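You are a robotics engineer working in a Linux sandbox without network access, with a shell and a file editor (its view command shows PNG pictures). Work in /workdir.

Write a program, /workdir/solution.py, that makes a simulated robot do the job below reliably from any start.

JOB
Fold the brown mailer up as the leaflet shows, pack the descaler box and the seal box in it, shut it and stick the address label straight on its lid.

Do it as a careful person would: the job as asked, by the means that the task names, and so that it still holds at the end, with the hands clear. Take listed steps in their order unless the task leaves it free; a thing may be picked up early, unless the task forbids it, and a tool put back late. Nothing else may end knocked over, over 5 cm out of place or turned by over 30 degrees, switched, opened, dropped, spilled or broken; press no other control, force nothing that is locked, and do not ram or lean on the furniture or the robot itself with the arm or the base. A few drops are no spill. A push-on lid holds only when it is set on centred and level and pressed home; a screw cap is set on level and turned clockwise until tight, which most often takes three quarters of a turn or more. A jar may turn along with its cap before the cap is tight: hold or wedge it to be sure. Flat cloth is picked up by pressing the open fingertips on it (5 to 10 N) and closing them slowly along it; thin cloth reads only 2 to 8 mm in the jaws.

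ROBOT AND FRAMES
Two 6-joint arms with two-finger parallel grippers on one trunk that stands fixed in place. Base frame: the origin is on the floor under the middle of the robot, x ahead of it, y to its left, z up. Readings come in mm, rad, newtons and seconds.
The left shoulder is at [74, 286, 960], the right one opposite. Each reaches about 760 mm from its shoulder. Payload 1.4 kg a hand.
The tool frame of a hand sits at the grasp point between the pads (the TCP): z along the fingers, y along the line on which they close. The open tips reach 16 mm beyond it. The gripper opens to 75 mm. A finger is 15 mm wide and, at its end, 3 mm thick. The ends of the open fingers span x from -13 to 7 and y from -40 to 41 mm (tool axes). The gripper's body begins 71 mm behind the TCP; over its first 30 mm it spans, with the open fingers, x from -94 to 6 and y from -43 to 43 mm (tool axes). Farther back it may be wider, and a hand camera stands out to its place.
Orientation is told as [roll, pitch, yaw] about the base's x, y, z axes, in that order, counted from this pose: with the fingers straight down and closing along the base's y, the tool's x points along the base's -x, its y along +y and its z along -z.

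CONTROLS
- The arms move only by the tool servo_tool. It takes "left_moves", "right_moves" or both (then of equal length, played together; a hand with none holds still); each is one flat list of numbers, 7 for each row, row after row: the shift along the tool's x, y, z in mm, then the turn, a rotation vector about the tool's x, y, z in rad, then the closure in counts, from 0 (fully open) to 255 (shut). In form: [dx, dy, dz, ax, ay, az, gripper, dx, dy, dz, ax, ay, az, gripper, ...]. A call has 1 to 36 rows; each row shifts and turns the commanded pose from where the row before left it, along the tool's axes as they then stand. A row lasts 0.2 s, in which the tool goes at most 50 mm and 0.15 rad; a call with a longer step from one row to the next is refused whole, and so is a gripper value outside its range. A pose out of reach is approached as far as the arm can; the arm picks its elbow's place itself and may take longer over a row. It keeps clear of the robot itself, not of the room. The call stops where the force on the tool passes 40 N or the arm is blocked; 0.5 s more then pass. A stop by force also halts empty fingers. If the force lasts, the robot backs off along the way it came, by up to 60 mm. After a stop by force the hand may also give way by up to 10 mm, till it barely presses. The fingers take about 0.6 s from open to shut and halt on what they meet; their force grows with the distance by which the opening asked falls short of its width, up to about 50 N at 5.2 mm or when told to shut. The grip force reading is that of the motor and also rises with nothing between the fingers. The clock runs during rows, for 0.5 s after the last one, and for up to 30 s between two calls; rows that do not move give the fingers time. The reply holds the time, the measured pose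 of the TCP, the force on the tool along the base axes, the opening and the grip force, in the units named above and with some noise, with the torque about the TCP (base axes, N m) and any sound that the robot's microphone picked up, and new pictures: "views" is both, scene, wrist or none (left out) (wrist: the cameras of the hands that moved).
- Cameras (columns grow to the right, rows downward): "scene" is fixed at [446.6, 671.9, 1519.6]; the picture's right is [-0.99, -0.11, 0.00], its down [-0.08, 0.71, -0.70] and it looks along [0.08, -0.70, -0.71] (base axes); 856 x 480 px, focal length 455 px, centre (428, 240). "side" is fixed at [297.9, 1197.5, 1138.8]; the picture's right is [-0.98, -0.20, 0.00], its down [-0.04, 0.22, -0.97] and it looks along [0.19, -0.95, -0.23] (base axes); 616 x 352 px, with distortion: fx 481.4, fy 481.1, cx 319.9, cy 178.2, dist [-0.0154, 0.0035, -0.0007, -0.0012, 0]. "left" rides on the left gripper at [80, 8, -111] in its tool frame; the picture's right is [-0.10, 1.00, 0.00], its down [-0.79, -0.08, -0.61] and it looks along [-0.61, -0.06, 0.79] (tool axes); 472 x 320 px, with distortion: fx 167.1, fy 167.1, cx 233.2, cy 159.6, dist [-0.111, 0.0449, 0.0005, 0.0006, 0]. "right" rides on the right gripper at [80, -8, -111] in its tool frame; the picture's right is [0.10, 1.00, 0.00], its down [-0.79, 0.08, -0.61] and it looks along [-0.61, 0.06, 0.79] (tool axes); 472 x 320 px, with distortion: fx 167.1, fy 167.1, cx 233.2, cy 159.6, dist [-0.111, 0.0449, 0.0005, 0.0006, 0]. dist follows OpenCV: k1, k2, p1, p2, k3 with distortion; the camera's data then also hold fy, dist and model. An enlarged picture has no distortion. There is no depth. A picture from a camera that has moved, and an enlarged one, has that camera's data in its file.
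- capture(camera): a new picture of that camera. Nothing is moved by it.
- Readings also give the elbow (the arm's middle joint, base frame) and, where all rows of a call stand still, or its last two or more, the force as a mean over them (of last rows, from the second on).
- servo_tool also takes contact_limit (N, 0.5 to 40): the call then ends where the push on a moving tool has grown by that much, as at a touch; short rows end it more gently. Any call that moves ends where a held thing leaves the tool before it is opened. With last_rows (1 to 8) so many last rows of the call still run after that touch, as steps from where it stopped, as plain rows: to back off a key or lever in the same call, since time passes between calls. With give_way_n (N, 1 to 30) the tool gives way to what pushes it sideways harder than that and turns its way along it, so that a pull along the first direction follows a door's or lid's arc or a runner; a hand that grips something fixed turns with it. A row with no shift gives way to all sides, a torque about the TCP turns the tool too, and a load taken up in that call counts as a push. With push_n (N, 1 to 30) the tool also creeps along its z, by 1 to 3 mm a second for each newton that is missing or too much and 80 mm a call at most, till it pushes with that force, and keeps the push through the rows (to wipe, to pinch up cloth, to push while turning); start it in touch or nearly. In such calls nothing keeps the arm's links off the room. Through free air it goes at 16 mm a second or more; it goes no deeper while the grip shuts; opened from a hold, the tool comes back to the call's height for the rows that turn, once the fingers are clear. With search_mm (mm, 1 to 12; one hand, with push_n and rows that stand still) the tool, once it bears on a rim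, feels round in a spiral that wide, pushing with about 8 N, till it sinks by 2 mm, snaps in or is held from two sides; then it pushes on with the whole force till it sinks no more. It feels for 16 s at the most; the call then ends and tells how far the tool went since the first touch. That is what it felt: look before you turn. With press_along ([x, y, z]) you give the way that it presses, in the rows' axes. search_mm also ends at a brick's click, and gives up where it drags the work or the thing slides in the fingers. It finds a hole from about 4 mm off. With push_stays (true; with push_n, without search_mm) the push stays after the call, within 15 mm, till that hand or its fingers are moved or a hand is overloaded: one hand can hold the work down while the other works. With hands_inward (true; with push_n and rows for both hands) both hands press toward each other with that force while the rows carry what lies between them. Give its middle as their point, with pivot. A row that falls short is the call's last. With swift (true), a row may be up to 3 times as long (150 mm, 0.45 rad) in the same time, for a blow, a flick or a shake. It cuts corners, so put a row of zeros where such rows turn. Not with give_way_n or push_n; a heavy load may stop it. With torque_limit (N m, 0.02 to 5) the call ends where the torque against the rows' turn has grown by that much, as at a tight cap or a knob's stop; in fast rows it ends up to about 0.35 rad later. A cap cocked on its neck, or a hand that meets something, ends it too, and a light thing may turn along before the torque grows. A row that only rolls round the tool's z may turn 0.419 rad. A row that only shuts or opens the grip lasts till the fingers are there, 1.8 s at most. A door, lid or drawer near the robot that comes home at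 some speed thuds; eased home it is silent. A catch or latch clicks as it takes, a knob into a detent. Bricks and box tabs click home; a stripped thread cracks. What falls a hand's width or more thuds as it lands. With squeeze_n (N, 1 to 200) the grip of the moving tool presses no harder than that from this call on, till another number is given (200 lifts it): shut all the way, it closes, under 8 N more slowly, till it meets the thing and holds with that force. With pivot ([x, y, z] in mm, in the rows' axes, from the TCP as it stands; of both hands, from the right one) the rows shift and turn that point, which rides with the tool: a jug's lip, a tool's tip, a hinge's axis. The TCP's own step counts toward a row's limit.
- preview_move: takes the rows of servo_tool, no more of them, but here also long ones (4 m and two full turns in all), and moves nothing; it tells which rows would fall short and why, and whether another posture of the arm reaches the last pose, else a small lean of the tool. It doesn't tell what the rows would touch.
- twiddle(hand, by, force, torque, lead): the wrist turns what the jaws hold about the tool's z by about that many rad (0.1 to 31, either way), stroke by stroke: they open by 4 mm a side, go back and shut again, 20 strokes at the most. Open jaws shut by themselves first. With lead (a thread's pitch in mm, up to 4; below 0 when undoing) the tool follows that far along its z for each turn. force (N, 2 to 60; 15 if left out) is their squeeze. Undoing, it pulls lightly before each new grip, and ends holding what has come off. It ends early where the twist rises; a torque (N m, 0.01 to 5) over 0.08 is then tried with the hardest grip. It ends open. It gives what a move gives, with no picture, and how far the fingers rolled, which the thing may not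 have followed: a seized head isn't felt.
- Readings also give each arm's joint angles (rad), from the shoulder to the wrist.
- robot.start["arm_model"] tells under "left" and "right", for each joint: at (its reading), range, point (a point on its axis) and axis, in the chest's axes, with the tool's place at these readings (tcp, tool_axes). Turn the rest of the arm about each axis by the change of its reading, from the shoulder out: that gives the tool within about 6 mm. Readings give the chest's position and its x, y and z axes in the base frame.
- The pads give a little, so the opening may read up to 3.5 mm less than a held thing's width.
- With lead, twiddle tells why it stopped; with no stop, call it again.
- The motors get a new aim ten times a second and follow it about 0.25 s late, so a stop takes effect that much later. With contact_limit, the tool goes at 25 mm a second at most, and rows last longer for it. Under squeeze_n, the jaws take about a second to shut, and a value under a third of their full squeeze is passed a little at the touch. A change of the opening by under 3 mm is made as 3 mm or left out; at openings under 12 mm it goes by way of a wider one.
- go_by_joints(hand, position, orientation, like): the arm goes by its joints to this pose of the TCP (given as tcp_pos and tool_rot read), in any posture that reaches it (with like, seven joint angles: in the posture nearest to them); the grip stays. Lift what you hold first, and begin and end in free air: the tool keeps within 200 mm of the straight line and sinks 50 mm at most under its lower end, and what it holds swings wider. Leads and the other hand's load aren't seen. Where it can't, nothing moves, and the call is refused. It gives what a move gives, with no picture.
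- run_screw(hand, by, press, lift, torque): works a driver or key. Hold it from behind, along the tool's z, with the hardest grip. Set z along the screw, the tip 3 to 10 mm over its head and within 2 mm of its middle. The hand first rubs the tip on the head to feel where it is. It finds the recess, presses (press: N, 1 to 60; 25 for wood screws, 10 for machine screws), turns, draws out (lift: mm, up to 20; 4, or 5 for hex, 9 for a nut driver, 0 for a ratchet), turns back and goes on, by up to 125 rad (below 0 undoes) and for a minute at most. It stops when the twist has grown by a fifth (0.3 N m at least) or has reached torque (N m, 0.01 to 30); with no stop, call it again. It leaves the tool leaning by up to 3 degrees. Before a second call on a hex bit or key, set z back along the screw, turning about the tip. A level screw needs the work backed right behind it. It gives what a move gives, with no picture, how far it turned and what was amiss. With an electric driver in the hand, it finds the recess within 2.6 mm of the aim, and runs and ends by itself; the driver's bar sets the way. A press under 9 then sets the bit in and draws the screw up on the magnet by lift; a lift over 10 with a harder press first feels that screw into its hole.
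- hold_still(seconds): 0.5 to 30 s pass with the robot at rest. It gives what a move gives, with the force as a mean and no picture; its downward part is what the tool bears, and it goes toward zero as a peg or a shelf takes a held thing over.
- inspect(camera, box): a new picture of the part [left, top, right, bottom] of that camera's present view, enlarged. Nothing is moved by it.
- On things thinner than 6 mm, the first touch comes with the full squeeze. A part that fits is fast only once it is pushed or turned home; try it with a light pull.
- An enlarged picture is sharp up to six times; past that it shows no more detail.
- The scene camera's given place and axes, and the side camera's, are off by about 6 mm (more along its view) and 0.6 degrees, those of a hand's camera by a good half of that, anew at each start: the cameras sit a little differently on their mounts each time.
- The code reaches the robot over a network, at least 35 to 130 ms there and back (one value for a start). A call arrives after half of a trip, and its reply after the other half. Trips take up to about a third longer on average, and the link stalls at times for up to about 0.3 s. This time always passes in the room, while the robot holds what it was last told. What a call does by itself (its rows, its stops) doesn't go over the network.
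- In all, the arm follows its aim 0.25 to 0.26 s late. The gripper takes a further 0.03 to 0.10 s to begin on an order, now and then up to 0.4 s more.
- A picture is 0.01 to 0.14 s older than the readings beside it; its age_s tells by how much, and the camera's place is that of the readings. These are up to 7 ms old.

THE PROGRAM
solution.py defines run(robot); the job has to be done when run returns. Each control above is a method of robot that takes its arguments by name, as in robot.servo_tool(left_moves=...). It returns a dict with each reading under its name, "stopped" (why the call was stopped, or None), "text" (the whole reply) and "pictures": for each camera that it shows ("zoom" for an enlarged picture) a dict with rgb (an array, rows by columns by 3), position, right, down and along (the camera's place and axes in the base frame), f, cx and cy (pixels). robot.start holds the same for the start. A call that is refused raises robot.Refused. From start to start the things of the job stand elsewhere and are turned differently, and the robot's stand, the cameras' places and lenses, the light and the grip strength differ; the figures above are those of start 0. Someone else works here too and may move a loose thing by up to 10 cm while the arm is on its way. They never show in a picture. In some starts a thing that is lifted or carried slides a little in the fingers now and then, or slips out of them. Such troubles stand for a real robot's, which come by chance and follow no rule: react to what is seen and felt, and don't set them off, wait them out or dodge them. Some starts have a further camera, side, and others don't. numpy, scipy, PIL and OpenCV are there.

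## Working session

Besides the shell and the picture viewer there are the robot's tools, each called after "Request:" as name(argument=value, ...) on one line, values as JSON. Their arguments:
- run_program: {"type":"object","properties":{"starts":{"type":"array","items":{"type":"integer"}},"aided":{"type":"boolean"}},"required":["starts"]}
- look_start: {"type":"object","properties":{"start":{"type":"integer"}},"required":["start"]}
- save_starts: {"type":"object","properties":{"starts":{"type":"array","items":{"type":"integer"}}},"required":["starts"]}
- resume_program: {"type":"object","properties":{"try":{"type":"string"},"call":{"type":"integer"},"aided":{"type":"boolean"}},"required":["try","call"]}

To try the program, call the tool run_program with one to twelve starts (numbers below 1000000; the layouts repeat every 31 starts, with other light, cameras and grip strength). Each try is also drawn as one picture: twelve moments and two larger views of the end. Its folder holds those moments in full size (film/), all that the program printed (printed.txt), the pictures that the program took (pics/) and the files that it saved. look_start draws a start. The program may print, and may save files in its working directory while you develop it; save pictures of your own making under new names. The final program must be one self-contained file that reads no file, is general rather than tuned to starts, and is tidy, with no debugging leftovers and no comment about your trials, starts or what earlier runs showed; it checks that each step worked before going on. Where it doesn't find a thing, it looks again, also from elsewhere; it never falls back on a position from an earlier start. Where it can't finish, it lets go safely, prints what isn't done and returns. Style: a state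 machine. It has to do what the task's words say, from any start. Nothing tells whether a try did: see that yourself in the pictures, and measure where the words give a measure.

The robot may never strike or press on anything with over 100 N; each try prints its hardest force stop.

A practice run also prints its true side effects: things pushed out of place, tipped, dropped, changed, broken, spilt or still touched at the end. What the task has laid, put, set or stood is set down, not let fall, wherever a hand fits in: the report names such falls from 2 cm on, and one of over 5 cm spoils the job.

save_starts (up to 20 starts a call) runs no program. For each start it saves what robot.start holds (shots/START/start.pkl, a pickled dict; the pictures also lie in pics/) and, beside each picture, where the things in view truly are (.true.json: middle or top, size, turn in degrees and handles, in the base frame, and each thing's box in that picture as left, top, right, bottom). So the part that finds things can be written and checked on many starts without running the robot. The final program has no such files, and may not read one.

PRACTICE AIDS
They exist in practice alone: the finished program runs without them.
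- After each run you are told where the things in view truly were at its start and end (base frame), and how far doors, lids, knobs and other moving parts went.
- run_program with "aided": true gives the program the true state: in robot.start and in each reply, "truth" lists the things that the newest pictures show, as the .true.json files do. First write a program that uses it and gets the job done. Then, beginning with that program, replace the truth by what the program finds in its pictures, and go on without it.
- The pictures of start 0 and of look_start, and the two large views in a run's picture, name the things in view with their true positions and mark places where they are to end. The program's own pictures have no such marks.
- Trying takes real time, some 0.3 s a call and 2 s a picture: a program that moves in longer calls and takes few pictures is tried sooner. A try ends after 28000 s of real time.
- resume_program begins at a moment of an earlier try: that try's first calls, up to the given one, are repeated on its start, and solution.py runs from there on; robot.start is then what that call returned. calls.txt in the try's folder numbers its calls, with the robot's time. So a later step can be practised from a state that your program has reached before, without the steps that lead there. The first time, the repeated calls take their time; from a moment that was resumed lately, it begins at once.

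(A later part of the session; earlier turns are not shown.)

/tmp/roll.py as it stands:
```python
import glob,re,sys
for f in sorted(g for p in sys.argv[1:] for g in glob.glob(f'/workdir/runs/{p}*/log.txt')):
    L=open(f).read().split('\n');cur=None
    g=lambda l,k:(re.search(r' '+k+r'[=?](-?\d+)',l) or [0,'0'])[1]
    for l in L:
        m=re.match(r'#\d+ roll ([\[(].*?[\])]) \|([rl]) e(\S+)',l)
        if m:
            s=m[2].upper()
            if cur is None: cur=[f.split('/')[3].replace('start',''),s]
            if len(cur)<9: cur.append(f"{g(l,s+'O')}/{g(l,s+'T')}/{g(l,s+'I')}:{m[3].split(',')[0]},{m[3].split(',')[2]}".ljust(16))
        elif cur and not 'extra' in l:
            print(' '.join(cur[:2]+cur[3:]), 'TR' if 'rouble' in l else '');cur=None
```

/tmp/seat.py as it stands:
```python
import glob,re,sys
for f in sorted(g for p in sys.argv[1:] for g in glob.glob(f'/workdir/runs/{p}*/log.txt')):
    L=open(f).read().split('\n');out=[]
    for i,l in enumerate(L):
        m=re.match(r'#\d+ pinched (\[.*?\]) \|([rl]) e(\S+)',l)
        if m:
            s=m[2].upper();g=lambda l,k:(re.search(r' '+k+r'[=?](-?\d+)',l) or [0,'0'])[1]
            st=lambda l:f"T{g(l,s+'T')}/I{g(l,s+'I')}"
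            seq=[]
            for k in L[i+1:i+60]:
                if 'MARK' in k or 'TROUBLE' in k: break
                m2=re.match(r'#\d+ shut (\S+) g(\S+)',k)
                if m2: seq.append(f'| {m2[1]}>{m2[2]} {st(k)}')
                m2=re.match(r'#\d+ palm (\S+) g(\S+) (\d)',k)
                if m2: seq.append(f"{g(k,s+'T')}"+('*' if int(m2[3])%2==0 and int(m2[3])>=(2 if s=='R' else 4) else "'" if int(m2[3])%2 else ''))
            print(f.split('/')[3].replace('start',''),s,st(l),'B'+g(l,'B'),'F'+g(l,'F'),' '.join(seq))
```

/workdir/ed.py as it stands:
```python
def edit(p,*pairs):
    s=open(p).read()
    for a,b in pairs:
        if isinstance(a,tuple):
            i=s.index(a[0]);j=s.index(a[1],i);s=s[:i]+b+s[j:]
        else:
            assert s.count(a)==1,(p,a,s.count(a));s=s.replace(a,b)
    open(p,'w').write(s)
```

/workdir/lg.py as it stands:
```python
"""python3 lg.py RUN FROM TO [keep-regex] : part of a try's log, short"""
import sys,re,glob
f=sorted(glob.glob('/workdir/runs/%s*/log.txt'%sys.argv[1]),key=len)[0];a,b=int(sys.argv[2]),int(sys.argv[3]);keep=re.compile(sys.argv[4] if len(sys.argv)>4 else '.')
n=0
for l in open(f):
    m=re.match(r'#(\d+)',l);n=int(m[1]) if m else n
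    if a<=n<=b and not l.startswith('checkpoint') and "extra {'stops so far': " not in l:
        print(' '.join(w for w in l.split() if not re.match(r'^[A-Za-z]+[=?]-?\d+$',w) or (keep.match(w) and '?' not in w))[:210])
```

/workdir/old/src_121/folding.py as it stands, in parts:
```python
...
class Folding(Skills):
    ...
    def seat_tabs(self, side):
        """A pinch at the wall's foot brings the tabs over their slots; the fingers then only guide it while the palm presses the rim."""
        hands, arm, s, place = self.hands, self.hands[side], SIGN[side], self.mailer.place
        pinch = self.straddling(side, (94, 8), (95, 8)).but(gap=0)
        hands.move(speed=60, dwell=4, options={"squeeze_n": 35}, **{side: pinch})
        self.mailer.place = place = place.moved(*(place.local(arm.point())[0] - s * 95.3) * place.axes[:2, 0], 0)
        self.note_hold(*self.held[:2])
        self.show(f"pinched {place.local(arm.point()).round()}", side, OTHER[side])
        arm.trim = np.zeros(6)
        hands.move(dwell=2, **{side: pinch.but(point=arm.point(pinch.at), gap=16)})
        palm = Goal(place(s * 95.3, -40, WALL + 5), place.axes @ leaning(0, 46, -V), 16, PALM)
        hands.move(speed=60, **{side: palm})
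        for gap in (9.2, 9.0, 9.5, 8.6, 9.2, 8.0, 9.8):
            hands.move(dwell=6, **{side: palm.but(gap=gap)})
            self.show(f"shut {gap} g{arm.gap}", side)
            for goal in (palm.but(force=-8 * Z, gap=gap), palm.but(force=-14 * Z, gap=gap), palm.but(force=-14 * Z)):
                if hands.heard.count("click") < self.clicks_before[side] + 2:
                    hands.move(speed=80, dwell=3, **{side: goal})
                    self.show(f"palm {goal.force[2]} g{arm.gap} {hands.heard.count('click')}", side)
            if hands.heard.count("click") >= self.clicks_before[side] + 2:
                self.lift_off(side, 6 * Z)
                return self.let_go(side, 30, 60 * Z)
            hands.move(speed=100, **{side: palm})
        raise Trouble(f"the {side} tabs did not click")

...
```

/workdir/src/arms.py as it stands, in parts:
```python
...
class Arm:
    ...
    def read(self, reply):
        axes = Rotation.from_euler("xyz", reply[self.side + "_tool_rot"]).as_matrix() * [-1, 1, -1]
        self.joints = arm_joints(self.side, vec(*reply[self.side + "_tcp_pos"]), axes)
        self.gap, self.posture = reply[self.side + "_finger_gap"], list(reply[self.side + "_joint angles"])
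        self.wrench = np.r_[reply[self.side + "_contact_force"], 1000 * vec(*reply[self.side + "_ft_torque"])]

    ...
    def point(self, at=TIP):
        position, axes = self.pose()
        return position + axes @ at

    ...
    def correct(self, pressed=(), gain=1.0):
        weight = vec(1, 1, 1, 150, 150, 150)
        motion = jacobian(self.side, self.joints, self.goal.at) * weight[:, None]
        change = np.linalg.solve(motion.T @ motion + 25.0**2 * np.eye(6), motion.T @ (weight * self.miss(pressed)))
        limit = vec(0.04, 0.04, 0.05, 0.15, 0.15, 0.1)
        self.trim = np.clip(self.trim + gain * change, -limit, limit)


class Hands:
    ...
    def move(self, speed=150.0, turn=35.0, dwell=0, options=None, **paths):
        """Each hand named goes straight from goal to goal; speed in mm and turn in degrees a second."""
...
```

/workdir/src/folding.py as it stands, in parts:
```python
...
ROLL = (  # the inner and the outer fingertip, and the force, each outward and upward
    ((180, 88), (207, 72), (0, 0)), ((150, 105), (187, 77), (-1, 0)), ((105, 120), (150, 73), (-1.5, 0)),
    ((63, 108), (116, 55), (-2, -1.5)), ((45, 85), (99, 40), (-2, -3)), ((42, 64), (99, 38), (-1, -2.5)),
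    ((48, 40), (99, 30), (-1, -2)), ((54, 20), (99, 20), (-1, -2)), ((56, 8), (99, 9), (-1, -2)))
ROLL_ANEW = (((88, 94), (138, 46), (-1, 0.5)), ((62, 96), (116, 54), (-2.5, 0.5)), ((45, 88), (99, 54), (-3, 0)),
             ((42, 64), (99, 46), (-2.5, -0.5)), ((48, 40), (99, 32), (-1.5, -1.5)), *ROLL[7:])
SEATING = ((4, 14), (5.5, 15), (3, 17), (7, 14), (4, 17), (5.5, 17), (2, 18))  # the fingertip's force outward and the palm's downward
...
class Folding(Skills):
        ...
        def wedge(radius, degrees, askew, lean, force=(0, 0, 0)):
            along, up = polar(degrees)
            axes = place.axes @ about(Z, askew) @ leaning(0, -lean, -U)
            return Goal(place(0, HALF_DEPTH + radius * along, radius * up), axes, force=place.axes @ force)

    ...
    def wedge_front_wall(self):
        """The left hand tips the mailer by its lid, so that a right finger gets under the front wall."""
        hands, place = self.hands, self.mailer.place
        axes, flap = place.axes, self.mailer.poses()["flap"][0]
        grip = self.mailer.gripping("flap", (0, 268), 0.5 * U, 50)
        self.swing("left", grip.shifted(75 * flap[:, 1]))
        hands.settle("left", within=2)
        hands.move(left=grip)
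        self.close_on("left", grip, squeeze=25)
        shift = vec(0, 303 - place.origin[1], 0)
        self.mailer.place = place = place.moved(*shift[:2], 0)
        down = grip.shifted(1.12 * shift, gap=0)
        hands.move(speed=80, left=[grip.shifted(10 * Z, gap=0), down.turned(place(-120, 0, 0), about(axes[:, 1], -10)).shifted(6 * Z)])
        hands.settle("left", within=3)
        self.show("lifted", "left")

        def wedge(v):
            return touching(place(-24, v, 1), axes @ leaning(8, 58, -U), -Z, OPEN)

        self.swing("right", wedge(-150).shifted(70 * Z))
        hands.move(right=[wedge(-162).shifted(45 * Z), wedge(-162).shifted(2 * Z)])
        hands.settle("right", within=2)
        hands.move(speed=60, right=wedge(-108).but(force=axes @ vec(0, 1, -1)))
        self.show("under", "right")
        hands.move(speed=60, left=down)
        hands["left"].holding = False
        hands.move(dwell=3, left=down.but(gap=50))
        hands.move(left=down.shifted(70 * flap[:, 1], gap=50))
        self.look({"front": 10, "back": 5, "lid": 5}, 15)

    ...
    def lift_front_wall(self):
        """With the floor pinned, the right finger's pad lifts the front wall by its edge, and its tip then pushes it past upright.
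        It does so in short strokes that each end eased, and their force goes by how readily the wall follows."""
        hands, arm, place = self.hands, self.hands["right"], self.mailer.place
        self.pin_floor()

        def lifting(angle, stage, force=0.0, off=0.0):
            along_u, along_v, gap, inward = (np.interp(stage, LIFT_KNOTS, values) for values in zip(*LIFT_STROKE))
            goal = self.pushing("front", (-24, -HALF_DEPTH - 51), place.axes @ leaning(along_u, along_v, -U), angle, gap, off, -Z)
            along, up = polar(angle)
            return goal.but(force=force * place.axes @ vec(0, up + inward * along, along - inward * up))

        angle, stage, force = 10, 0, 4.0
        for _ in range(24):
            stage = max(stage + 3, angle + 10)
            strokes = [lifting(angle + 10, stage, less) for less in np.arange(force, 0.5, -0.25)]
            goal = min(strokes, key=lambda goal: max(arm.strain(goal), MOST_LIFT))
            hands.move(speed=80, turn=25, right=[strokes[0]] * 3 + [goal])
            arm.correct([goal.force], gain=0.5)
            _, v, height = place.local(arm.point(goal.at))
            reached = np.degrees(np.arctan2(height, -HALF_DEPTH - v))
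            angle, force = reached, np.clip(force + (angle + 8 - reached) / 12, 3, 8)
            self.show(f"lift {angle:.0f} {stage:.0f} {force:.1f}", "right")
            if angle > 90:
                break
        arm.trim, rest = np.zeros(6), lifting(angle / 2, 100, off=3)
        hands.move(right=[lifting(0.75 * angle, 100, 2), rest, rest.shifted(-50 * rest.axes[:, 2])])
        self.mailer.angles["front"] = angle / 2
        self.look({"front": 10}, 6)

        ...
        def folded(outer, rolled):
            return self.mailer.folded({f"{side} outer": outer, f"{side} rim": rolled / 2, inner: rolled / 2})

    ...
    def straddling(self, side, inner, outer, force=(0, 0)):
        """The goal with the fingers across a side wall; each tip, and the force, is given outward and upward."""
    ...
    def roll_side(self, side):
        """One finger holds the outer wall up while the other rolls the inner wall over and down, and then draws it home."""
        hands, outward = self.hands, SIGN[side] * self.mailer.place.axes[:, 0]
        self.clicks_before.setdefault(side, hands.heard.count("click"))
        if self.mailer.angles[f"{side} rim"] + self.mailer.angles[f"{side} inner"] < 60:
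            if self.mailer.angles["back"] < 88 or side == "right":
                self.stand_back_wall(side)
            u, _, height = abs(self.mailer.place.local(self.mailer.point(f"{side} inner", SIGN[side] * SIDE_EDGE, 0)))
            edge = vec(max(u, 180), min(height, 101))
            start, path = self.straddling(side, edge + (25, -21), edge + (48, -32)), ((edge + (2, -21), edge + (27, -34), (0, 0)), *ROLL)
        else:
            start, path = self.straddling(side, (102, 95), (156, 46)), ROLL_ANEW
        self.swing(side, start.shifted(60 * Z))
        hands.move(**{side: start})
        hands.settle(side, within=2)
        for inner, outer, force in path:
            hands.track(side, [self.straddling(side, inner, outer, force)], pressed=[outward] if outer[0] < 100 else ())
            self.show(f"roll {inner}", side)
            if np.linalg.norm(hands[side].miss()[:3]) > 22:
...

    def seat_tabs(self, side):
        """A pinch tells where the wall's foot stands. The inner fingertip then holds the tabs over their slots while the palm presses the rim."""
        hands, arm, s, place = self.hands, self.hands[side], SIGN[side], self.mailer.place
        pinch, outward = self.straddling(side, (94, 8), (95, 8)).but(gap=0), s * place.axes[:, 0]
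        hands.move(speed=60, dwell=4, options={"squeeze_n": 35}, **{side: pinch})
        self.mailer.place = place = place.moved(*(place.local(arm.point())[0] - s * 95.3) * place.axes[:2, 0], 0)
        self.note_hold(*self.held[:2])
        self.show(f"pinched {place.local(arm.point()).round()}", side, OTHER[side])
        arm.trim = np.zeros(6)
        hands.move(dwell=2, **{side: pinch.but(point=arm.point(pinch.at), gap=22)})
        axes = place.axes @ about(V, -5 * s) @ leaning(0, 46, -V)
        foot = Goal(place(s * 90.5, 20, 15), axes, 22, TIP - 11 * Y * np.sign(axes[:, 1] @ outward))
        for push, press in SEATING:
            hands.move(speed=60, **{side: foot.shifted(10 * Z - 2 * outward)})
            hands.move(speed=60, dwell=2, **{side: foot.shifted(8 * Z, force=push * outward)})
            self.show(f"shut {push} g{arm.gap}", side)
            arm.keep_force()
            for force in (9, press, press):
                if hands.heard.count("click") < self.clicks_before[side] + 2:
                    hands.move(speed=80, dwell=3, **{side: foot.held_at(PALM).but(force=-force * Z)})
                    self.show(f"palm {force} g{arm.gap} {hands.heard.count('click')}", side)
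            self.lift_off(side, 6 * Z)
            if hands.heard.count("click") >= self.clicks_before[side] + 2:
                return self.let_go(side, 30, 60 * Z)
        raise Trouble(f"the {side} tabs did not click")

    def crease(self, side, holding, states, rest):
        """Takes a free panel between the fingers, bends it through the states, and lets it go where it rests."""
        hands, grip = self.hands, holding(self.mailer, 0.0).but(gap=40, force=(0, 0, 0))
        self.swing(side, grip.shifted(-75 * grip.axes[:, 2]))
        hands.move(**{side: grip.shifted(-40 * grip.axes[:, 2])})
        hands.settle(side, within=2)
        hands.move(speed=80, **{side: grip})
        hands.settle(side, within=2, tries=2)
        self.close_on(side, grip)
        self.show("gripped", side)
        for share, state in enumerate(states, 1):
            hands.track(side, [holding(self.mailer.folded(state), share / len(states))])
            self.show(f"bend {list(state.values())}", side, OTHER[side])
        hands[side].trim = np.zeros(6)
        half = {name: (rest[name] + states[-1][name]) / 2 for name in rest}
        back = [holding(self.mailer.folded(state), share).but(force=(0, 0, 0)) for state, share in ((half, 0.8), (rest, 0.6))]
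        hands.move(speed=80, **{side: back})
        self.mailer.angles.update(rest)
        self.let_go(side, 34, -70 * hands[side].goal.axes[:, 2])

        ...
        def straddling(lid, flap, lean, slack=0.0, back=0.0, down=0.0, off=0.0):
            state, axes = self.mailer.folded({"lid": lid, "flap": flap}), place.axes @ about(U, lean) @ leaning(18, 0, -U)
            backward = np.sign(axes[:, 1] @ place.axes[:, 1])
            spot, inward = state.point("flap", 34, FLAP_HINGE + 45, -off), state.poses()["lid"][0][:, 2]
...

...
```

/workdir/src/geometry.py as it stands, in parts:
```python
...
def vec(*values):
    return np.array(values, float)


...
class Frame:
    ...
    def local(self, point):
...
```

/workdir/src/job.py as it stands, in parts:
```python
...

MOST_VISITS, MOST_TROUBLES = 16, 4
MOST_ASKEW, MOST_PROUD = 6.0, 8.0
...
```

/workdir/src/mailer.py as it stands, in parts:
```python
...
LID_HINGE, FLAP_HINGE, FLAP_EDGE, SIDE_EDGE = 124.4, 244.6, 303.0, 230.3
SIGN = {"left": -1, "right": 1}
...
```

```bash
cd /workdir && python3 /tmp/seat.py 117 118 119 120 122 125 126 | cut -c1-210; cat res.sh driver.py; cat /tmp/exp_head.py
```

```text
117_86 R T4/I-1 B86 F88 | 9.2>9.2 T4/I3 6 6
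117_87 R T69/I110 B91 F89 | 9.2>10.4 T69/I108 69 69 69 | 9.0>9.2 T70/I109 79 80*
117_87 L T71/I108 B89 F86 | 9.2>9.6 T80/I99
117_88 R T69/I110 B91 F90 | 9.2>10.0 T69/I109 69 69 69 | 9.0>8.4 T74/I105 74 75 84*
117_88 L T69/I110 B88 F87 | 9.2>9.6 T75/I104 80*
117_89 R T69/I110 B90 F90 | 9.2>10.5 T69/I109 69 69 69 | 9.0>12.7 T69/I109 85*
117_89 L T69/I110 B89 F87 | 9.2>10.0 T69/I109 69 69 85*
117_90 R T69/I110 B91 F89 | 9.2>10.4 T69/I109 69 69 69 | 9.0>9.9 T78/I101 81*
117_90 L T72/I107 B90 F86 | 9.2>9.3 T81/I99
117_91 R T69/I110 B89 F91 | 9.2>9.0 T83/I97
117_91 L T69/I110 B91 F87 | 9.2>10.1 T69/I109 69 69 69 | 9.0>10.1 T69/I109 69 69 69 | 9.5>10.1 T69/I109 69 69 69 | 8.6>8.7 T70/I109 70 70 69 | 9.2>8.7 T77/I103 83*
118_86 R T69/I110 B90 F90 | 9.2>9.2 T73/I106 77 81*
119_101 R T69/I110 B91 F89 | 9.2>9.4 T71/I108 80*
119_101 L T68/I111 B89 F89 | 9.2>12.9 T82/I96
119_102 R T69/I110 B90 F90 | 9.2>9.2 T78/I101 80*
119_102 L T69/I110 B89 F87 | 9.2>9.5 T77/I102 80*
119_104 R T74/I106 B90 F89 | 9.2>9.2 T83/I97
119_104 L T69/I110 B90 F86 | 9.2>10.1 T69/I109 69 69 69 | 9.0>9.5 T75/I104 80*
119_92 R T70/I109 B91 F89 | 9.2>9.9 T69/I109 69 75 82*
119_92 L T71/I108 B89 F89 | 9.2>12.8 T82/I96
119_93 R T68/I111 B91 F90 | 9.2>9.2 T68/I111 68 72 80*
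119_93 L T69/I110 B90 F86 | 9.2>10.4 T69/I108 69 69 69 | 9.0>10.0 T69/I109 69 81*
119_94 R T69/I110 B90 F90 | 9.2>12.5 T80/I98
119_94 L T71/I108 B91 F90 | 9.2>9.6 T81/I99
119_95 R T73/I106 B91 F89 | 9.2>9.5 T83/I96
119_95 L T74/I105 B88 F88 | 9.2>9.5 T80/I99
119_96 R T67/I112 B91 F91 | 9.2>9.3 T66/I113 66 67 72 | 9.0>9.3 T65/I114 66 67 72 | 9.5>9.3 T69/I110 69 71 80*
119_96 L T68/I111 B89 F88 | 9.2>10.5 T69/I108 69 69 69 | 9.0>10.2 T68/I109 69 69 69 | 9.5>11.8 T79/I99 83*
119_98 R T68/I112 B91 F90 | 9.2>9.2 T69/I110 69 72 81*
119_98 L T71/I108 B89 F89 | 9.2>9.5 T80/I100
119_99 R T68/I111 B91 F90 | 9.2>9.4 T69/I110 69 73 81*
119_99 L T69/I110 B90 F87 | 9.2>9.4 T77/I102 80*
120_103 R T68/I111 B91 F89 | 9.2>9.2 T68/I111 69 71 69 | 9.0>9.2 T68/I111 68 74 80*
120_103 L T74/I105 B88 F87 | 9.2>9.0 T83/I97
120_105 R T69/I110 B89 F90 | 9.2>9.4 T76/I103 80*
120_105 L T69/I110 B88 F87 | 9.2>8.4 T78/I101 78 78 83*
120_106 R T69/I111 B90 F89 | 9.2>8.4 T75/I104 75 75 89*
120_106 L T74/I106 B88 F87 | 9.2>9.5 T80/I99
120_107 R T72/I107 B91 F90 | 9.2>10.2 T82/I96
120_107 L T69/I110 B89 F87 | 9.2>9.6 T75/I104 80*
120_108 R T70/I110 B90 F89 | 9.2>9.4 T75/I104 80*
120_108 L T74/I105 B89 F89 | 9.2>9.7 T79/I100 80*
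120_109 R T69/I110 B90 F89 | 9.2>9.5 T75/I105 80*
120_109 L T69/I110 B90 F87 | 9.2>9.9 T69/I109 72 80*
120_110 R T70/I110 B90 F89 | 9.2>9.6 T78/I102 80*
120_110 L T69/I110 B90 F87 | 9.2>10.2 T69/I109 69 69 69 | 9.0>13.0 T81/I97
120_111 R T69/I110 B91 F90 | 9.2>9.2 T69/I110 70 74 80*
120_111 L T71/I108 B89 F88 | 9.2>9.6 T81/I98
120_112 R T68/I111 B91 F90 | 9.2>9.0 T70/I110 69 69 71 | 9.0>8.7 T69/I110 72 75 80*
120_112 L T69/I110 B90 F88 | 9.2>9.4 T73/I106 80*
120_113 R T69/I111 B90 F91 | 9.2>8.8 T68/I111 68 69 69 | 9.0>9.2 T69/I110 69 71 69 | 9.5>9.2 T69/I110 69 74 83*
120_113 L T77/I103 B90 F89 | 9.2>9.5 T80/I100
120_114 R T73/I107 B90 F90 | 9.2>9.8 T81/I98
120_114 L T69/I110 B90 F89 | 9.2>9.4 T80/I99
120_115 R T69/I110 B90 F90 | 9.2>8.7 T70/I110 83*
120_115 L T69/I110 B89 F87 | 9.2>9.1 T70/I110 68 68 70 | 9.0>9.9 T78/I101 82*
122_123 R T69/I110 B91 F90 | 9.2>9.6 T79/I100 80*
122_123 L T69/I110 B89 F87 | 9.2>10.1 T68/I109 68 68 69 | 9.0>9.4 T80/I99
122_126 R T69/I110 B90 F89 | 9.2>10.7 T69/I108 69 69 69 | 9.0>10.4 T69/I109 69 69 69 | 9.5>9.2 T70/I109 80*
122_126 L T69/I110 B90 F86 | 9.2>10.4 T69/I109 69 69 69 | 9.0>10.0 T69/I109 72 81*
122_127 R T69/I110 B90 F90 | 9.2>10.3 T69/I109 69 69 69 | 9.0>10.3 T69/I109 69 69 69 | 9.5>13.0 T80/I99
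122_127 L T70/I109 B89 F87 | 9.2>10.3 T69/I109 69 69 69 | 9.0>9.2 T71/I108 78 80*
122_128 R T69/I110 B90 F90 | 9.2>9.4 T79/I101 80*
122_128 L T69/I110 B88 F86 | 9.2>9.4 T79/I101 80*
122_129 R T69/I110 B89 F91 | 9.2>9.0 T83/I97
122_129 L T73/I107 B88 F87 | 9.2>9.5 T79/I101 80*
122_130 R T68/I111 B91 F89 | 9.2>8.8 T69/I110 69 71 69 | 9.0>9.2 T68/I111 69 72 80*
122_130 L T69/I110 B89 F87 | 9.2>8.8 T81/I99
122_131 R T70/I110 B90 F89 | 9.2>10.1 T69/I109 69 69 69 | 9.0>10.1 T69/I109 69 69 69 | 9.5>9.3 T78/I101 80*
122_131 L T69/I110 B89 F86 | 9.2>9.1 T83/I97
122_132 R T69/I111 B90 F90 | 9.2>8.7 T70/I110 80*
122_132 L T69/I110 B89 F87 | 9.2>9.3 T73/I106 80*
122_133 R T71/I109 B91 F91 | 9.2>9.4 T78/I102 80*
122_133 L T69/I110 B89 F88 | 9.2>9.0 T83/I96
122_134 R T70/I110 B91 F89 | 9.2>13.0 T80/I98
122_134 L T69/I110 B88 F87 | 9.2>8.8 T79/I100 84*
122_135 R T68/I111 B91 F90 | 9.2>9.2 T68/I111 69 72 80*
122_135 L T69/I110 B89 F86 | 9.2>10.1 T69/I109 69 69 69 | 9.0>9.5 T76/I103 80*
122_154 R T69/I110 B91 F89 | 9.2>12.3 T82/I97
122_154 L T72/I107 B88 F87 | 9.2>12.7 T81/I97
#!/bin/bash
# res.sh RUN checkpoint [until] : writes a resuming solution.py, prints the call
st=$(echo $2 | sed 's/[0-9]*$//')
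cat > /workdir/solution.py <<EOT
import sys; sys.path.insert(0,'/workdir/src')
from dev import *
@quietly
def run(d):
    d.restore('$1','$2');d.most=3;d.until='$3'
    d.work(d.$st)
EOT
grep "checkpoint $2 call" /workdir/runs/$1/log.txt
import sys; sys.path.insert(0,'/workdir/src')
from dev import *
@quietly
def run(d):
    d.touching=tuple(PANELS);d.most=3;d.until=None
    d.work(d.fetching)
import sys; sys.path.insert(0,'/workdir/src')
from dev import *
def setup(d):
    n,st,arms,ey=pickle.load(open('/workdir/runs/122_start123/cp_rolling_right_side.pkl','rb'))
    [st.pop(k,0) for k in('dry','touching','most','until','troubles_seen')];vars(d).update(st);vars(d.eyes).update(ey)
    for h in SIGN: d.hands[h].errors=arms[h].errors
    d.hands['left'].holding=True
    for h,g in (('left',0),('right',9.2)):
        d.hands.anchor(h);d.hands[h].goal=d.hands[h].goal.but(gap=g)
    d.hands.move(speed=60,left=d.hands['left'].goal.but(force=-15*Z))
def state(d,tag):
    t={**d.spy.known,**d.spy.things()};O,T,I=(t['brown mailer right '+k]['now'] for k in('outer wall','wall top','inner wall'))
    c=lambda a:np.cos(np.radians(a));s=lambda a:np.sin(np.radians(a));a=d.hands['right']
    print('%-22s O%.1f T%.1f I%.1f  tab u%.2f z%.2f g%.1f grip%.0f F%s push%s palm%s clicks %d'%(tag,O,T,I,98.3+63.1*c(O)+6.8*c(O+T)+65*c(O+T+I),1.5+63.1*s(O)+6.8*s(O+T)+65*s(O+T+I),a.gap,d.spy.last['right_gripper_force'],a.wrench[:3],a.push(),a.point(PALM),d.hands.heard.count('click')))
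```

```bash
cd /workdir && cat > /tmp/e.py <<'E'
from ed import edit
import re
new=open('src/folding.py').read();old=open('old/src_121/folding.py').read()
cut=lambda t:t[t.index('    def seat_tabs'):t.index('    def crease(self')]
new=new.replace(cut(new),cut(old).replace('for gap in (9.2, 9.0, 9.5, 8.6, 9.2, 8.0, 9.8):','for gap in GUIDING_GAPS:'))
new=re.sub(r'SEATING = .*\n','GUIDING_GAPS = 9.2, 9.0, 9.5, 8.6, 9.2, 9.8, 8.0, 9.5, 10.1, 9.2\n',new)
open('src/folding.py','w').write(new)
import shutil;shutil.copy('old/src_121/arms.py','src/arms.py')
edit('src/folding.py',
('''    ((180, 88), (207, 72), (0, 0)), ((150, 105), (187, 77), (-1, 0)), ((105, 120), (150, 73), (-1.5, 0)),
    ((63, 108)''','''    ((63, 108)'''),
('*ROLL[7:])','*ROLL[4:])'),
('''            u, _, height = abs(self.mailer.place.local(self.mailer.point(f"{side} inner", SIGN[side] * SIDE_EDGE, 0)))
            edge = vec(max(u, 180), min(height, 101))
            start, path = self.straddling(side, edge + (25, -21), edge + (48, -32)), ((edge + (2, -21), edge + (27, -34), (0, 0)), *ROLL)
''','''            u, height = on_inner_wall(SIDE_EDGE)
            edge, rising, risen = vec(max(u, 180), min(height, 101)), on_inner_wall(214, 57) + (5, -1), on_inner_wall(214, 80) + (4, 0)
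            start = self.straddling(side, edge + (25, -21), edge + (48, -32))
            path = ((edge + (2, -21), edge + (27, -34), (0, 0)), ((180, 88), (207, 72), (0, 0)),
                    (rising, rising + (37, -28), (-1, 0)), (risen, risen + (45, -47), (-1.5, 0)), *ROLL)
'''),
('''        self.clicks_before.setdefault(side, hands.heard.count("click"))
''','''        self.clicks_before.setdefault(side, hands.heard.count("click"))

        def on_inner_wall(across, outer=None):
            state = self.mailer.folded({f"{side} outer": outer}) if outer else self.mailer
            return abs(state.place.local(state.point(f"{side} inner", SIGN[side] * across, 0)))[::2]

'''),
('wedge(-108)','wedge(-103)'),
('''            hands.move(speed=80, turn=25, right=[strokes[0]] * 3 + [goal])
            arm.correct([goal.force], gain=0.5)
''','''            trim = arm.trim
            try:
                hands.move(speed=80, turn=25, right=[strokes[0]] * 3 + [goal])
                arm.correct([goal.force], gain=0.5)
            except Trouble:
                if force <= 3:
                    raise
                arm.trim, force = trim, force - 1.5
'''),
)
edit('src/job.py',('MOST_VISITS, MOST_TROUBLES = 16, 4','MOST_VISITS, MOST_TROUBLES = 18, 6'))
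E
PYTHONPATH=. python3 /tmp/e.py; sed -n 14,25p src/folding.py; grep -n "def folded" -A4 src/mailer.py; grep -n "def correct" -A14 src/arms.py; grep -n "def track" -A10 src/arms.py; grep -E 'MARK|TROUBLE' runs/132_start146/log.txt | tail -22 | cut -c1-200
```

```text
LIFT_KNOTS = (20, 34, 46, 58, 66, 78)
LIFT_STROKE = (  # at each knot, the fingers' lean along u and v, their opening, and the share of the force that goes toward the crease
    (18, 56, 68, 0), (28, 49, 60, 0), (34, 42, 51, 0), (36, 36, 44, 0), (36, 49, 42, 0.2), (36, 58, 42, 0.3))
ROLL = (  # the inner and the outer fingertip, and the force, each outward and upward
    ((63, 108), (116, 55), (-2, -1.5)), ((45, 85), (99, 40), (-2, -3)), ((42, 64), (99, 38), (-1, -2.5)),
    ((48, 40), (99, 30), (-1, -2)), ((54, 20), (99, 20), (-1, -2)), ((56, 8), (99, 9), (-1, -2)))
ROLL_ANEW = (((88, 94), (138, 46), (-1, 0.5)), ((62, 96), (116, 54), (-2.5, 0.5)), ((45, 88), (99, 54), (-3, 0)),
             ((42, 64), (99, 46), (-2.5, -0.5)), ((48, 40), (99, 32), (-1.5, -1.5)), *ROLL[4:])
GUIDING_GAPS = 9.2, 9.0, 9.5, 8.6, 9.2, 9.8, 8.0, 9.5, 10.1, 9.2
TUCK = (  # the lid's and the flap's angle, the fingers' lean and slack, and the force backward and downward
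    (42, 78, 0, 20, 1.3, 1.6), (46, 92, 3, 10, 2.2, 2), (48, 106, 10, 5, 2.8, 2), (50, 118, 18, 3, 3, 1.8),
    (58, 118, 26, 2, 2.4, 2.2), (66, 120, 33, 2, 2, 2.6), (72, 124, 36, 2, 1.5, 3))
225:    def correct(self, pressed=(), gain=1.0):
226-        weight = vec(1, 1, 1, 150, 150, 150)
227-        motion = jacobian(self.side, self.joints, self.goal.at) * weight[:, None]
228-        change = np.linalg.solve(motion.T @ motion + 25.0**2 * np.eye(6), motion.T @ (weight * self.miss(pressed)))
229-        limit = vec(0.04, 0.04, 0.05, 0.15, 0.15, 0.1)
230-        self.trim = np.clip(self.trim + gain * change, -limit, limit)
231-
232-
233-class Hands:
234-    """Moves both arms, in true coordinates."""
235-
236-    def __init__(self, robot):
237-        self.robot, self.heard = robot, ""
238-        self.arms = {side: Arm(side, robot.start) for side in SHOULDER}
239-
341:    def track(self, side, goals, pressed=(), speed=60.0):
342-        """Follows the goals one by one, correcting the aim on the way."""
343-        for goal in goals:
344-            self.move(speed=speed, **{side: goal})
345-            self[side].correct(pressed(goal) if callable(pressed) else pressed, gain=0.6)
346-
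347-    def bear_down(self, side, goal):
348-        """Takes a hand to a goal close by; where its arm counts as blocked by the force, it presses a little softer or harder."""
349-        for share in (1, 0.85, 1.15, 0.7):
350-            self.move(speed=80, **{side: goal.but(force=share * goal.force)})
351-            if self[side].goal.force.any() == goal.force.any():
#683 MARK packing t1071 | 428,179,741 y-55 B=89 F=89 lbe?89 lfe?89 LI?97 LO?89 LT=82 LID=-15 rbe=89 rfe=89 RI=100 RO=89 RT=78
#696 MARK packing t1099 | 428,179,741 y-55 B=89 F=89 lbe?89 lfe?89 LI?97 LO?89 LT?82 LID?-15 rbe=89 rfe=89 RI=100 RO=89 RT=78
#725 MARK packing t1143 | 431,180,741 y-54 B=89 F=89 lbe?89 lfe=89 LI?97 LO?89 LT=82 LID=-15 rbe=89 rfe=89 RI=100 RO=89 RT=78
#730 MARK packing t1150 | 431,180,741 y-54 B=89 F=89 lbe?89 lfe?89 LI?97 LO?89 LT=82 LID=-15 rbe=89 rfe=89 RI=100 RO=89 RT=78
#730 MARK placing_for_wings t1150 | 431,180,741 y-54 B=89 F=89 lbe?89 lfe?89 LI?97 LO?89 LT=82 LID=-15 rbe=89 rfe=89 RI=100 RO=89 RT=78
#744 MARK folding_left_wing t1174 | 411,228,742 y-56 t1 B=89 F=89 lbe=89 lfe=89 LI=98 LO=89 LT=81 LID=-15 rbe?89 rfe=89 RI=100 RO?89 RT?78
#789 MARK folding_left_wing t1239 | 410,228,741 y-55 B=90 F=89 lbe?89 lfe?89 LI?97 lw=91 LO?89 LT?81 LID=-17 rbe=89 rfe=89 RI=101 RO=89 RT=78
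#789 MARK folding_right_wing t1239 | 410,228,741 y-55 B=90 F=89 lbe?89 lfe?89 LI?97 lw=91 LO?89 LT?81 LID=-17 rbe=89 rfe=89 RI=101 RO=89 RT=78
#816 TROUBLE the right hand cannot reach [451.  99. 896.] ['202, in folding_right_wing', '509, in fold_wing', '522, in crease_wing', '496, in crease', '349, in track', '282, in move', '305, in play']
#834 MARK folding_right_wing t1322 | 401,177,741 y-87 B?89 F?89 lbe?89 lfe=89 LI=97 lw=90 LO=89 LT=81 LID?-16 rbe?89 rfe?89 RI?101 rw?43 RO?89 RT?77
#861 MARK folding_right_wing t1359 | 399,176,742 y-87 B=89 F=89 lbe=89 lfe=89 LI=97 lw=90 LO=89 LT=81 LID?-18 rbe?89 rfe=89 RI=101 rw=90 RO?89 RT?77
#861 MARK folding_flap t1359 | 399,176,742 y-87 B=89 F=89 lbe=89 lfe=89 LI=97 lw=90 LO=89 LT=81 LID?-18 rbe?89 rfe=89 RI=101 rw=90 RO?89 RT?77
#889 MARK folding_flap t1391 | 386,173,742 y-88 B=90 F=88 lbe=89 lfe=89 LI=97 lw?90 LO=89 LT=81 LID=-13 rbe?89 rfe=89 RI?101 rw=90 RO?89 RT?77 TF=51
#889 MARK placing_for_lid t1391 | 386,173,742 y-88 B=90 F=88 lbe=89 lfe=89 LI=97 lw?90 LO=89 LT=81 LID=-13 rbe?89 rfe=89 RI?101 rw=90 RO?89 RT?77 TF=51
#899 MARK shutting t1407 | 371,198,741 y-86 B=90 F=89 lbe=89 lfe=89 LI=97 lw=90 LO=89 LT=81 LID=-14 rbe?89 rfe?89 RI?101 rw?90 RO?89 RT=77 TF=51
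#908 MARK shutting t1426 | 362,196,741 y-85 B?91 F?89 lbe=89 lfe=89 LI=97 lw=90 LO=89 LT=81 LID?24 rbe?89 rfe?89 RI?101 rw?90 RO?89 RT?77 TF=53
#934 MARK shutting t1478 | 364,197,741 y-87 B?91 F?89 lbe=89 lfe=89 LI=97 lw=90 LO=89 LT=81 LID?91 rbe?89 rfe?89 RI?101 rw?90 RO?89 RT?77 TF?88
#934 MARK pressing_lid t1478 | 364,197,741 y-87 B?91 F?89 lbe=89 lfe=89 LI=97 lw=90 LO=89 LT=81 LID?91 rbe?89 rfe?89 RI?101 rw?90 RO?89 RT?77 TF?88
#942 MARK peeling_label t1491 | 364,197,741 y-87 B?91 F?89 lbe=89 lfe=89 LI=97 lw=90 LO=89 LT=81 LID?91 rbe?89 rfe?89 RI?101 rw?90 RO?89 RT?77 TF?88
#960 MARK sticking_label t1537 | 364,197,741 y-87 B=91 F=89 lbe?89 lfe?89 LI?97 lw?90 LO?89 LT=81 LID=91 rbe=89 rfe=89 RI=101 rw=90 RO=89 RT=77 TF=88
#990 MARK pressing_label t1591 | 363,197,741 y-86 B?91 F?89 lbe=89 lfe=89 LI=97 lw=90 LO=89 LT=81 LID?91 rbe?89 rfe?89 RI?101 rw?90 RO?89 RT?77 TF?88
#1024 MARK checking t1673 | 363,197,741 y-86 B=91 F=89 lbe?89 lfe?89 LI?97 lw=90 LO?89 LT=81 LID=91 rbe?89 rfe=89 RI=101 rw=90 RO=89 RT=77 TF=88
```

```bash
cd /workdir && grep -n "def folded" -A3 src/*.py | head; cp driver.py solution.py; python3 mock.py 7 | tail -3; ./res.sh 132_start144 rolling_right_side2 folding_left_ears
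```

```text
src/folding.py:343:        def folded(outer, rolled):
src/folding.py-344-            return self.mailer.folded({f"{side} outer": outer, f"{side} rim": rolled / 2, inner: rolled / 2})
src/folding.py-345-
src/folding.py-346-        outward, axes = s * place.axes[:, 0], folded(8, 54).gripping(inner, (0, 0), skew).axes
--
src/seeing.py:48:    def folded(self, angles, place=None):
src/seeing.py-49-        return Mailer(place or self.place, {**self.angles, **angles})
src/seeing.py-50-
src/seeing.py-51-    def gripping(self, panel, spot, skew, gap=0.0, flat_side=None):
checkpoint rolling_right_side2 call 359
MOCK fetching swing 123 {'left reach': ((0.08), '[-31.  18.  77.  83.  90. -39.]')}
MOCK raising_back raise_back_wall 124 {'arms': 16}
MOCK raising_back raise_back_wall 128 {'arms': 8}
MOCK raising_back lift_off 191 {'arms': 5}
MOCK raising_back swing 123 {'right reach': ((0.08), '[-12.  -9.  78.  83.  92.  22.]')}
MOCK raising_front wedge_front_wall 160 {'right feeder': 9}
MOCK raising_front lift_front_wall 199 {'arms(aim)': 4}
MOCK folding_right_ fold_ear 328 {'right feeder': 11}
MOCK folding_right_ fold_ear 322 {'right feeder': 0}
MOCK folding_right_ fold_ear 324 {'right feeder': 5}
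MOCK raising_right_ raise_side 357 {'left reach': ((0.09), '[ 25.  22. 122.  44.  67. 113.]')}
MOCK raising_right_ raise_side 364 {'left reach': ((0.1), '[ 25.  23. 123.  43.  67. 112.]')}
MOCK raising_right_ carry 287 {'right feeder': 1}
MOCK raising_right_ carry 290 {'right feeder': 1}
MOCK raising_right_ raise_side 387 {'right feeder': 1}
MOCK raising_right_ raise_side 394 {'right feeder': 1}
MOCK raising_right_ raise_side 396 {'right feeder': 1}
MOCK raising_right_ raise_side 397 {'right feeder': 1}
MOCK rolling_right_ roll_side 450 {'right feeder': 9}
MOCK rolling_right_ roll_side 453 {'right feeder': 11}
MOCK packing pick 184 {'right reach': ((0.04), '[15. 68. 30. 67. 48. 69.]')}
MOCK packing pick 206 {'right reach': ((0.04), '[15. 66. 30. 69. 48. 69.]')}
mock done []
```

Request:
resume_program(try="132_start144", call=359, aided=true)

```text
start 144: the program ran to its end; ended at 936 s after 178 calls; force stops 0; side effects: sp box front is still touched; picture: runs/133_start144/film.png
truly, at the start (base frame, mm): brown mailer middle [369.0, 277.0, 741.0], turned -90.0 degrees; descaler box middle [406.0, -249.0, 762.0], turned -36.0 degrees; brown mailer inside top [373.0, 277.0, 743.0], turned -90.0 degrees; seal box middle [456.0, -180.0, 761.0], turned -36.0 degrees; address label middle [514.0, -101.0, 827.0], turned -36.0 degrees; brown mailer right front ear middle [277.0, 155.0, 741.0], turned to -0.0 degrees (shut 90.0, open 0.0); brown mailer right outer wall middle [369.0, 147.0, 741.0], turned to 0.0 degrees (shut 90.0, open 0.0); brown mailer right wall top middle [369.0, 112.0, 741.0], turned to 0.0 degrees (shut 90.0, open 0.0); brown mailer right inner wall middle [368.0, 77.0, 741.0], turned to 0.0 degrees (shut 90.0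, open 0.0); brown mailer front wall middle [277.0, 277.0, 741.0], turned to 0.0 degrees (shut 90.0, open 0.0); brown mailer right back ear middle [460.0, 154.0, 741.0], turned to 0.0 degrees (shut 90.0, open 0.0); brown mailer back wall middle [462.0, 276.0, 741.0], turned to -0.0 degrees (shut 90.0, open 0.0); brown mailer right lid wing middle [554.0, 165.0, 741.0], turned to 0.0 degrees (shut 90.0, open 0.0); brown mailer left front ear middle [278.0, 399.0, 741.0], turned to -0.0 degrees (shut 90.0, open 0.0); brown mailer left outer wall middle [370.0, 407.0, 741.0], turned to 0.0 degrees (shut 90.0, open 0.0); brown mailer lid middle [554.0, 276.0, 741.0], turned to 0.0 degrees (shut 90.0, open 0.0)
truly, at the end (base frame, mm): brown mailer middle [410.0, 250.0, 742.0], turned -77.0 degrees; descaler box middle [406.0, -249.0, 762.0], turned -36.0 degrees; brown mailer inside top [414.0, 251.0, 743.0], turned -77.0 degrees; seal box middle [456.0, -180.0, 761.0], turned -36.0 degrees; address label middle [514.0, -101.0, 827.0], turned -36.0 degrees; brown mailer right wall top middle [432.0, 157.0, 805.0], turned to 81.4 degrees (shut 90.0, open 0.0); brown mailer right inner wall middle [431.0, 161.0, 775.0], turned to 97.9 degrees (shut 90.0, open 0.0); brown mailer right outer wall middle [432.0, 154.0, 773.0], turned to 89.6 degrees (shut 90.0, open 0.0); brown mailer right back ear middle [466.0, 165.0, 773.0], turned to 89.5 degrees (shut 90.0, open 0.0); brown mailer front wall middle [350.0, 236.0, 773.0], turned to 89.5 degrees (shut 90.0, open 0.0); brown mailer left front ear middle [322.0, 355.0, 772.0], turned to -1.0 degrees (shut 90.0, open 0.0); brown mailer right front ear middle [398.0, 149.0, 772.0], turned to 89.5 degrees (shut 90.0, open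 0.0); brown mailer right lid wing middle [500.0, 157.0, 865.0], turned to 0.0 degrees (shut 90.0, open 0.0); brown mailer left outer wall middle [381.0, 376.0, 742.0], turned to 0.2 degrees (shut 90.0, open 0.0); brown mailer lid middle [476.0, 265.0, 864.0], turned to -1.4 degrees (shut 90.0, open 0.0); brown mailer back wall middle [471.0, 264.0, 773.0], turned to 88.1 degrees (shut 90.0, open 0.0)
truly, parts that move: brown mailer right front ear turns from 90 (shut) to 0 (open) degrees: -0 at the start, -3.6 to 152.9 on the way, 89.5 at the end; brown mailer right outer wall turns from 90 (shut) to 0 (open) degrees: 0 at the start, 0 to 90.6 on the way, 89.6 at the end; brown mailer right wall top turns from 90 (shut) to 0 (open) degrees: 0 at the start, 0 to 81.5 on the way, 81.4 at the end; brown mailer right inner wall turns from 90 (shut) to 0 (open) degrees: 0 at the start, -0.3 to 135.6 on the way, 97.9 at the end; brown mailer front wall turns from 90 (shut) to 0 (open) degrees: 0 at the start, 0 to 136.6 on the way, 89.5 at the end; brown mailer right back ear turns from 90 (shut) to 0 (open) degrees: 0 at the start, -73.4 to 148.5 on the way, 89.5 at the end; brown mailer back wall turns from 90 (shut) to 0 (open) degrees: -0 at the start, -0 to 161.8 on the way, 88.1 at the end; brown mailer right lid wing turns from 90 (shut) to 0 (open) degrees: 0 at the start, 0 to 0 on the way, 0 at the end
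reached
folding_left_ears
#483 rolling_right_side: the right tabs did not click
```

```bash
cd /workdir && python3 /tmp/roll.py 133; python3 /tmp/seat.py 133; python3 lg.py 133_start144 380 540 '^(R[OTI]|B|F)[=?]' | cut -c1-170 | grep -v palm | head -70
```

```text
133_144 R 40/8/27:-0,-7    56/8/27:-1,5     74/11/33:0,5     84/15/43:-1,-0   90/21/58:1,-0    90/23/80:1,-2    
133_144 R 81/39/73:-5,8    90/39/73:2,5     90/39/73:1,1     84/45/88:3,-7    86/44/98:4,-13   87/49/99:4,-0    
133_144 R T56/I122 B89 F89 | 9.2>9.2 T59/I119 60 61 63 | 9.0>9.2 T58/I121 60 60 60 | 9.5>8.8 T58/I121 60 61 64 | 8.6>8.8 T61/I118 61 61 63 | 9.2>9.6 T58/I120 60 62 63 | 9.8>8.8 T58/I121 59 60 70 | 8.0>8.8 T60/I118 60 60 66 | 9.5>8.4 T65/I114 66 66 69 | 10.1>10.0 T63/I114 64 72 75 | 9.2>8.4 T72/I107 72 72 69
133_144 R T64/I115 B87 F89 | 9.2>9.6 T64/I114 68 74 81*
#381 seen q0.63 [398.5 249. ] -77.0 | 407,246,742 y-78 F=89 RI=27 RO=40 RT=8
#385 roll [182. 80.] |r e4,-1,-2 F-0,0,-0 o1 | 407,246,742 y-78 B=89 F=89 RI=27 RO=40 RT=8
#386 roll (180, 88) |r e-0,-2,-7 F1,-1,2 o5 | 407,246,742 y-78 B=89 F=89 RI=27 RO=40 RT=8
#387 roll [137.7 105.6] |r e-1,-1,5 F-1,-0,0 o3 | 407,246,742 y-78 B=89 F=89 RI=27 RO=56 RT=8
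#388 roll [ 92.9 111.7] |r e0,1,5 F-1,0,-0 o5 | 407,246,742 y-78 B=89 F=89 RI=33 RO=74 RT=11
#389 roll (63, 108) |r e-1,-1,-0 F-1,-0,-1 o14 | 407,246,742 y-78 F=89 RI=43 RO=84 RT=15
#390 roll (45, 85) |r e1,-1,-0 F-3,1,-4 o28 | 407,246,742 y-78 B=89 F=89 RI=58 RO=90 RT=21
#391 roll (42, 64) |r e1,-1,-2 F-1,1,-3 o21 | 407,246,742 y-78 B=89 F=89 RI=80 RO=90 RT=23
#392 roll (48, 40) |r e0,-2,0 F-1,1,-2 o14 | 407,246,741 y-78 B=89 F=89 RI=105 RO=90 RT=22
#393 roll (54, 20) |r e2,-0,-0 F-1,1,-2 o12 g43.2 | 407,246,741 y-78 B=89 F=89 RI=121 RO=88 RT=20
#394 roll (56, 8) |r e1,-1,2 F-1,1,-3 o14 | 407,246,742 y-78 B=89 F=89 RI=125 RO=88 RT=16
#396 low |r e1,-2,2 F-1,3,-4 o18 | 407,246,742 y-78 B=89 F=89 RI=125 RO=88 RT=17
#397 extra {'stopped in row 3 (right hand)': 'the held thing left the tool; the commanded pose is now the measured one'}
#401 close 65 |r e0,-0,2 F-1,1,-2 o8 | 407,246,742 y-78 B=89 F=89 RI=135 RO=90 RT=17
#402 close 74 |r e-2,-0,3 F-1,0,-2 o8 | 407,247,742 y-78 t1 B=89 F=89 RI=135 RO=90 RT=24
#403 close 82 |r e-4,-1,3 F-1,0,-2 o8 g20.8 | 407,247,742 y-78 B=89 F=89 RI=131 RO=90 RT=34
#404 pinched [95. 11. 11.] |r e-1,0,3 F-1,0,-1 o3 g8.4 |l e-1,1,-2 F-0,-0,-15 o40 g2.4 | 407,247,742 y-78 B=89 F=89 RI=122 RO=90 RT=56
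#407 extra {'stopped in row 4 (right hand)': 'the held thing left the tool; the commanded pose is now the measured one'}
#410 extra {'stopped in row 3 (right hand)': 'the held thing left the tool; the commanded pose is now the measured one'}
#415 shut 9.2 g9.2 |r e-1,-2,5 F-1,2,-2 o5 | 408,248,741 y-77 B=89 F=89 RI=119 RO=90 RT=59
#420 extra {'stopped in row 7 (right hand)': 'the held thing left the tool; the commanded pose is now the measured one'}
#421 extra {'stopped (right hand)': 'the held thing left the tool; the commanded pose is now the measured one'}
#424 shut 9.0 g9.2 |r e-2,-1,5 F-1,1,-2 o5 | 408,248,741 y-77 B=89 F=89 RI=121 RO=90 RT=58
#429 shut 9.5 g8.8 |r e-3,-0,5 F-1,0,-2 o6 | 407,249,741 y-77 B=89 F=89 RI=121 RO=90 RT=58
#430 extra {'stopped in row 1 (right hand)': 'the held thing left the tool; the commanded pose is now the measured one'}
#434 extra {'stopped in row 5 (right hand)': 'the held thing left the tool; the commanded pose is now the measured one'}
#441 shut 8.6 g8.8 |r e-1,2,5 F-0,-0,-1 o5 | 410,249,741 y-77 B=89 F=88 RI=118 RO=90 RT=61
#446 extra {'stopped in row 7 (right hand)': 'the held thing left the tool; the commanded pose is now the measured one'}
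#447 extra {'stopped (right hand)': 'the held thing left the tool; the commanded pose is now the measured one'}
#450 shut 9.2 g9.6 |r e-1,3,6 F-1,0,-2 o8 | 410,248,742 y-78 B=89 F=88 RI=120 RO=90 RT=58
#451 extra {'stopped in row 6 (right hand)': 'the held thing left the tool; the commanded pose is now the measured one'}
#459 shut 9.8 g8.8 |r e-3,1,5 F-0,-0,-1 o6 | 411,248,742 y-78 B=89 F=88 RI=121 RO=90 RT=58
#464 shut 8.0 g8.8 |r e-1,3,4 F-1,1,-1 o6 | 411,249,741 y-78 B=89 F=88 RI=118 RO=90 RT=60
#469 shut 9.5 g8.4 |r e-1,2,4 F0,-0,-1 o5 | 411,249,742 y-78 B=89 F=88 RI=114 RO=90 RT=65
#474 shut 10.1 g10.0 |r e-2,3,4 F-0,-1,-1 o6 | 411,249,741 y-78 B=89 F=88 RI=114 RO=90 RT=63
#479 shut 9.2 g8.4 |r e-1,3,3 F-0,-0,-1 o5 | 411,249,741 y-78 B=89 F=88 RI=107 RO=90 RT=72
Trouble in rolling right side: the right tabs did not click
#483 TROUBLE the right tabs did not click ['129, in rolling_right_side', '464, in roll_side']
#483 trouble |l e-1,4,-2 F-1,-1,-11 o41 g2.4 |r e-3,2,4 F1,-1,-0 o6 | 411,249,741 y-78 B=89 F=88 RI=105 RO=89 RT=67
#493 seen q0.55 [400.8 248. ] -77.2 | 410,249,741 y-78
#498 seen q0.93 [399.5 251.4] -77.4 | 410,249,741 y-78 B=89 F=75 RI=74 RO=50 RT=39
#500 seen q0.92 [399.5 251.6] -77.4 | 410,249,741 y-78 B=89 F=75 RI=74 RO=50 RT=39
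#501 MARK rolling_right_side t876 | 410,249,741 y-78
#512 roll (88, 94) |r e0,0,5 F-1,0,-0 o4 | 410,247,742 y-78 B=88 F=89 RI=73 RO=54 RT=39
#513 roll (62, 96) |r e-5,-0,8 F-2,-0,-0 o8 | 410,247,742 y-78 B=88 F=89 RI=73 RO=81 RT=39
#514 roll (45, 88) |r e2,2,5 F-5,2,-3 o15 | 410,247,742 y-78 B=88 F=89 RI=73 RO=90 RT=39
#515 roll (42, 64) |r e1,2,1 F-3,1,-2 o14 | 410,247,742 y-78 B=88 F=89 RI=73 RO=90 RT=39
#516 roll (48, 40) |r e3,-4,-7 F-1,1,-2 o13 | 410,247,742 y-78 B=88 F=89 RI=88 RO=84 RT=45
#517 roll (54, 20) |r e4,-7,-13 F-0,0,-1 o7 | 410,248,742 y-78 B=88 F=89 RI=98 RO=86 RT=44
#518 roll (56, 8) |r e4,-6,-0 F-1,2,-3 o11 | 410,248,741 y-78 B=87 F=89 RI=99 RO=87 RT=49
#520 low |r e2,-2,1 F-1,4,-4 o14 | 410,249,741 y-78 B=87 F=89 RI=92 RO=88 RT=52
#521 close 65 |r e1,-0,0 F-1,3,-2 o10 | 411,249,741 y-77 B=87 F=89 RI=101 RO=89 RT=54
#522 close 74 |r e1,2,1 F-1,3,-3 o9 | 411,250,741 y-77 B=87 F=89 RI=106 RO=90 RT=60
#523 close 82 |r e1,4,2 F-1,3,-3 o8 g15.2 | 411,250,741 y-77 B=87 F=89 RI=110 RO=89 RT=64
#524 pinched [95. 15. 11.] |r e-1,4,3 F0,3,-2 o13 g8.4 |l e1,-2,-2 F-0,-0,-15 o40 g2.4 | 411,250,742 y-77 t1 B=87 F=89 RI=115 RO=90 RT=64
#527 shut 9.2 g9.6 |r e-0,-0,4 F-0,1,-1 o4 | 410,250,742 y-77 B=87 F=89 RI=114 RO=90 RT=64
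#530 extra {'heard': 'click, click'}
#537 seen q0.76 [399.6 253.7] -76.4 | 410,250,742 y-77 B=88 F=89 RI=97 RO=89 RT=81
#537 MARK folding_left_ears t935 | 410,250,742 y-77 B=88 F=89 RI=97 RO=89 RT=81
```

```bash
cd /workdir && sed -i 's/^GUIDING_GAPS = .*/GUIDING_GAPS = 9.2, 9.0, 9.5, 8.6, 9.2, 9.8, 8.0/' src/folding.py && ./res.sh 132_start142 raising_front2 folding_right_ears
```

```text
checkpoint raising_front2 call 227
```

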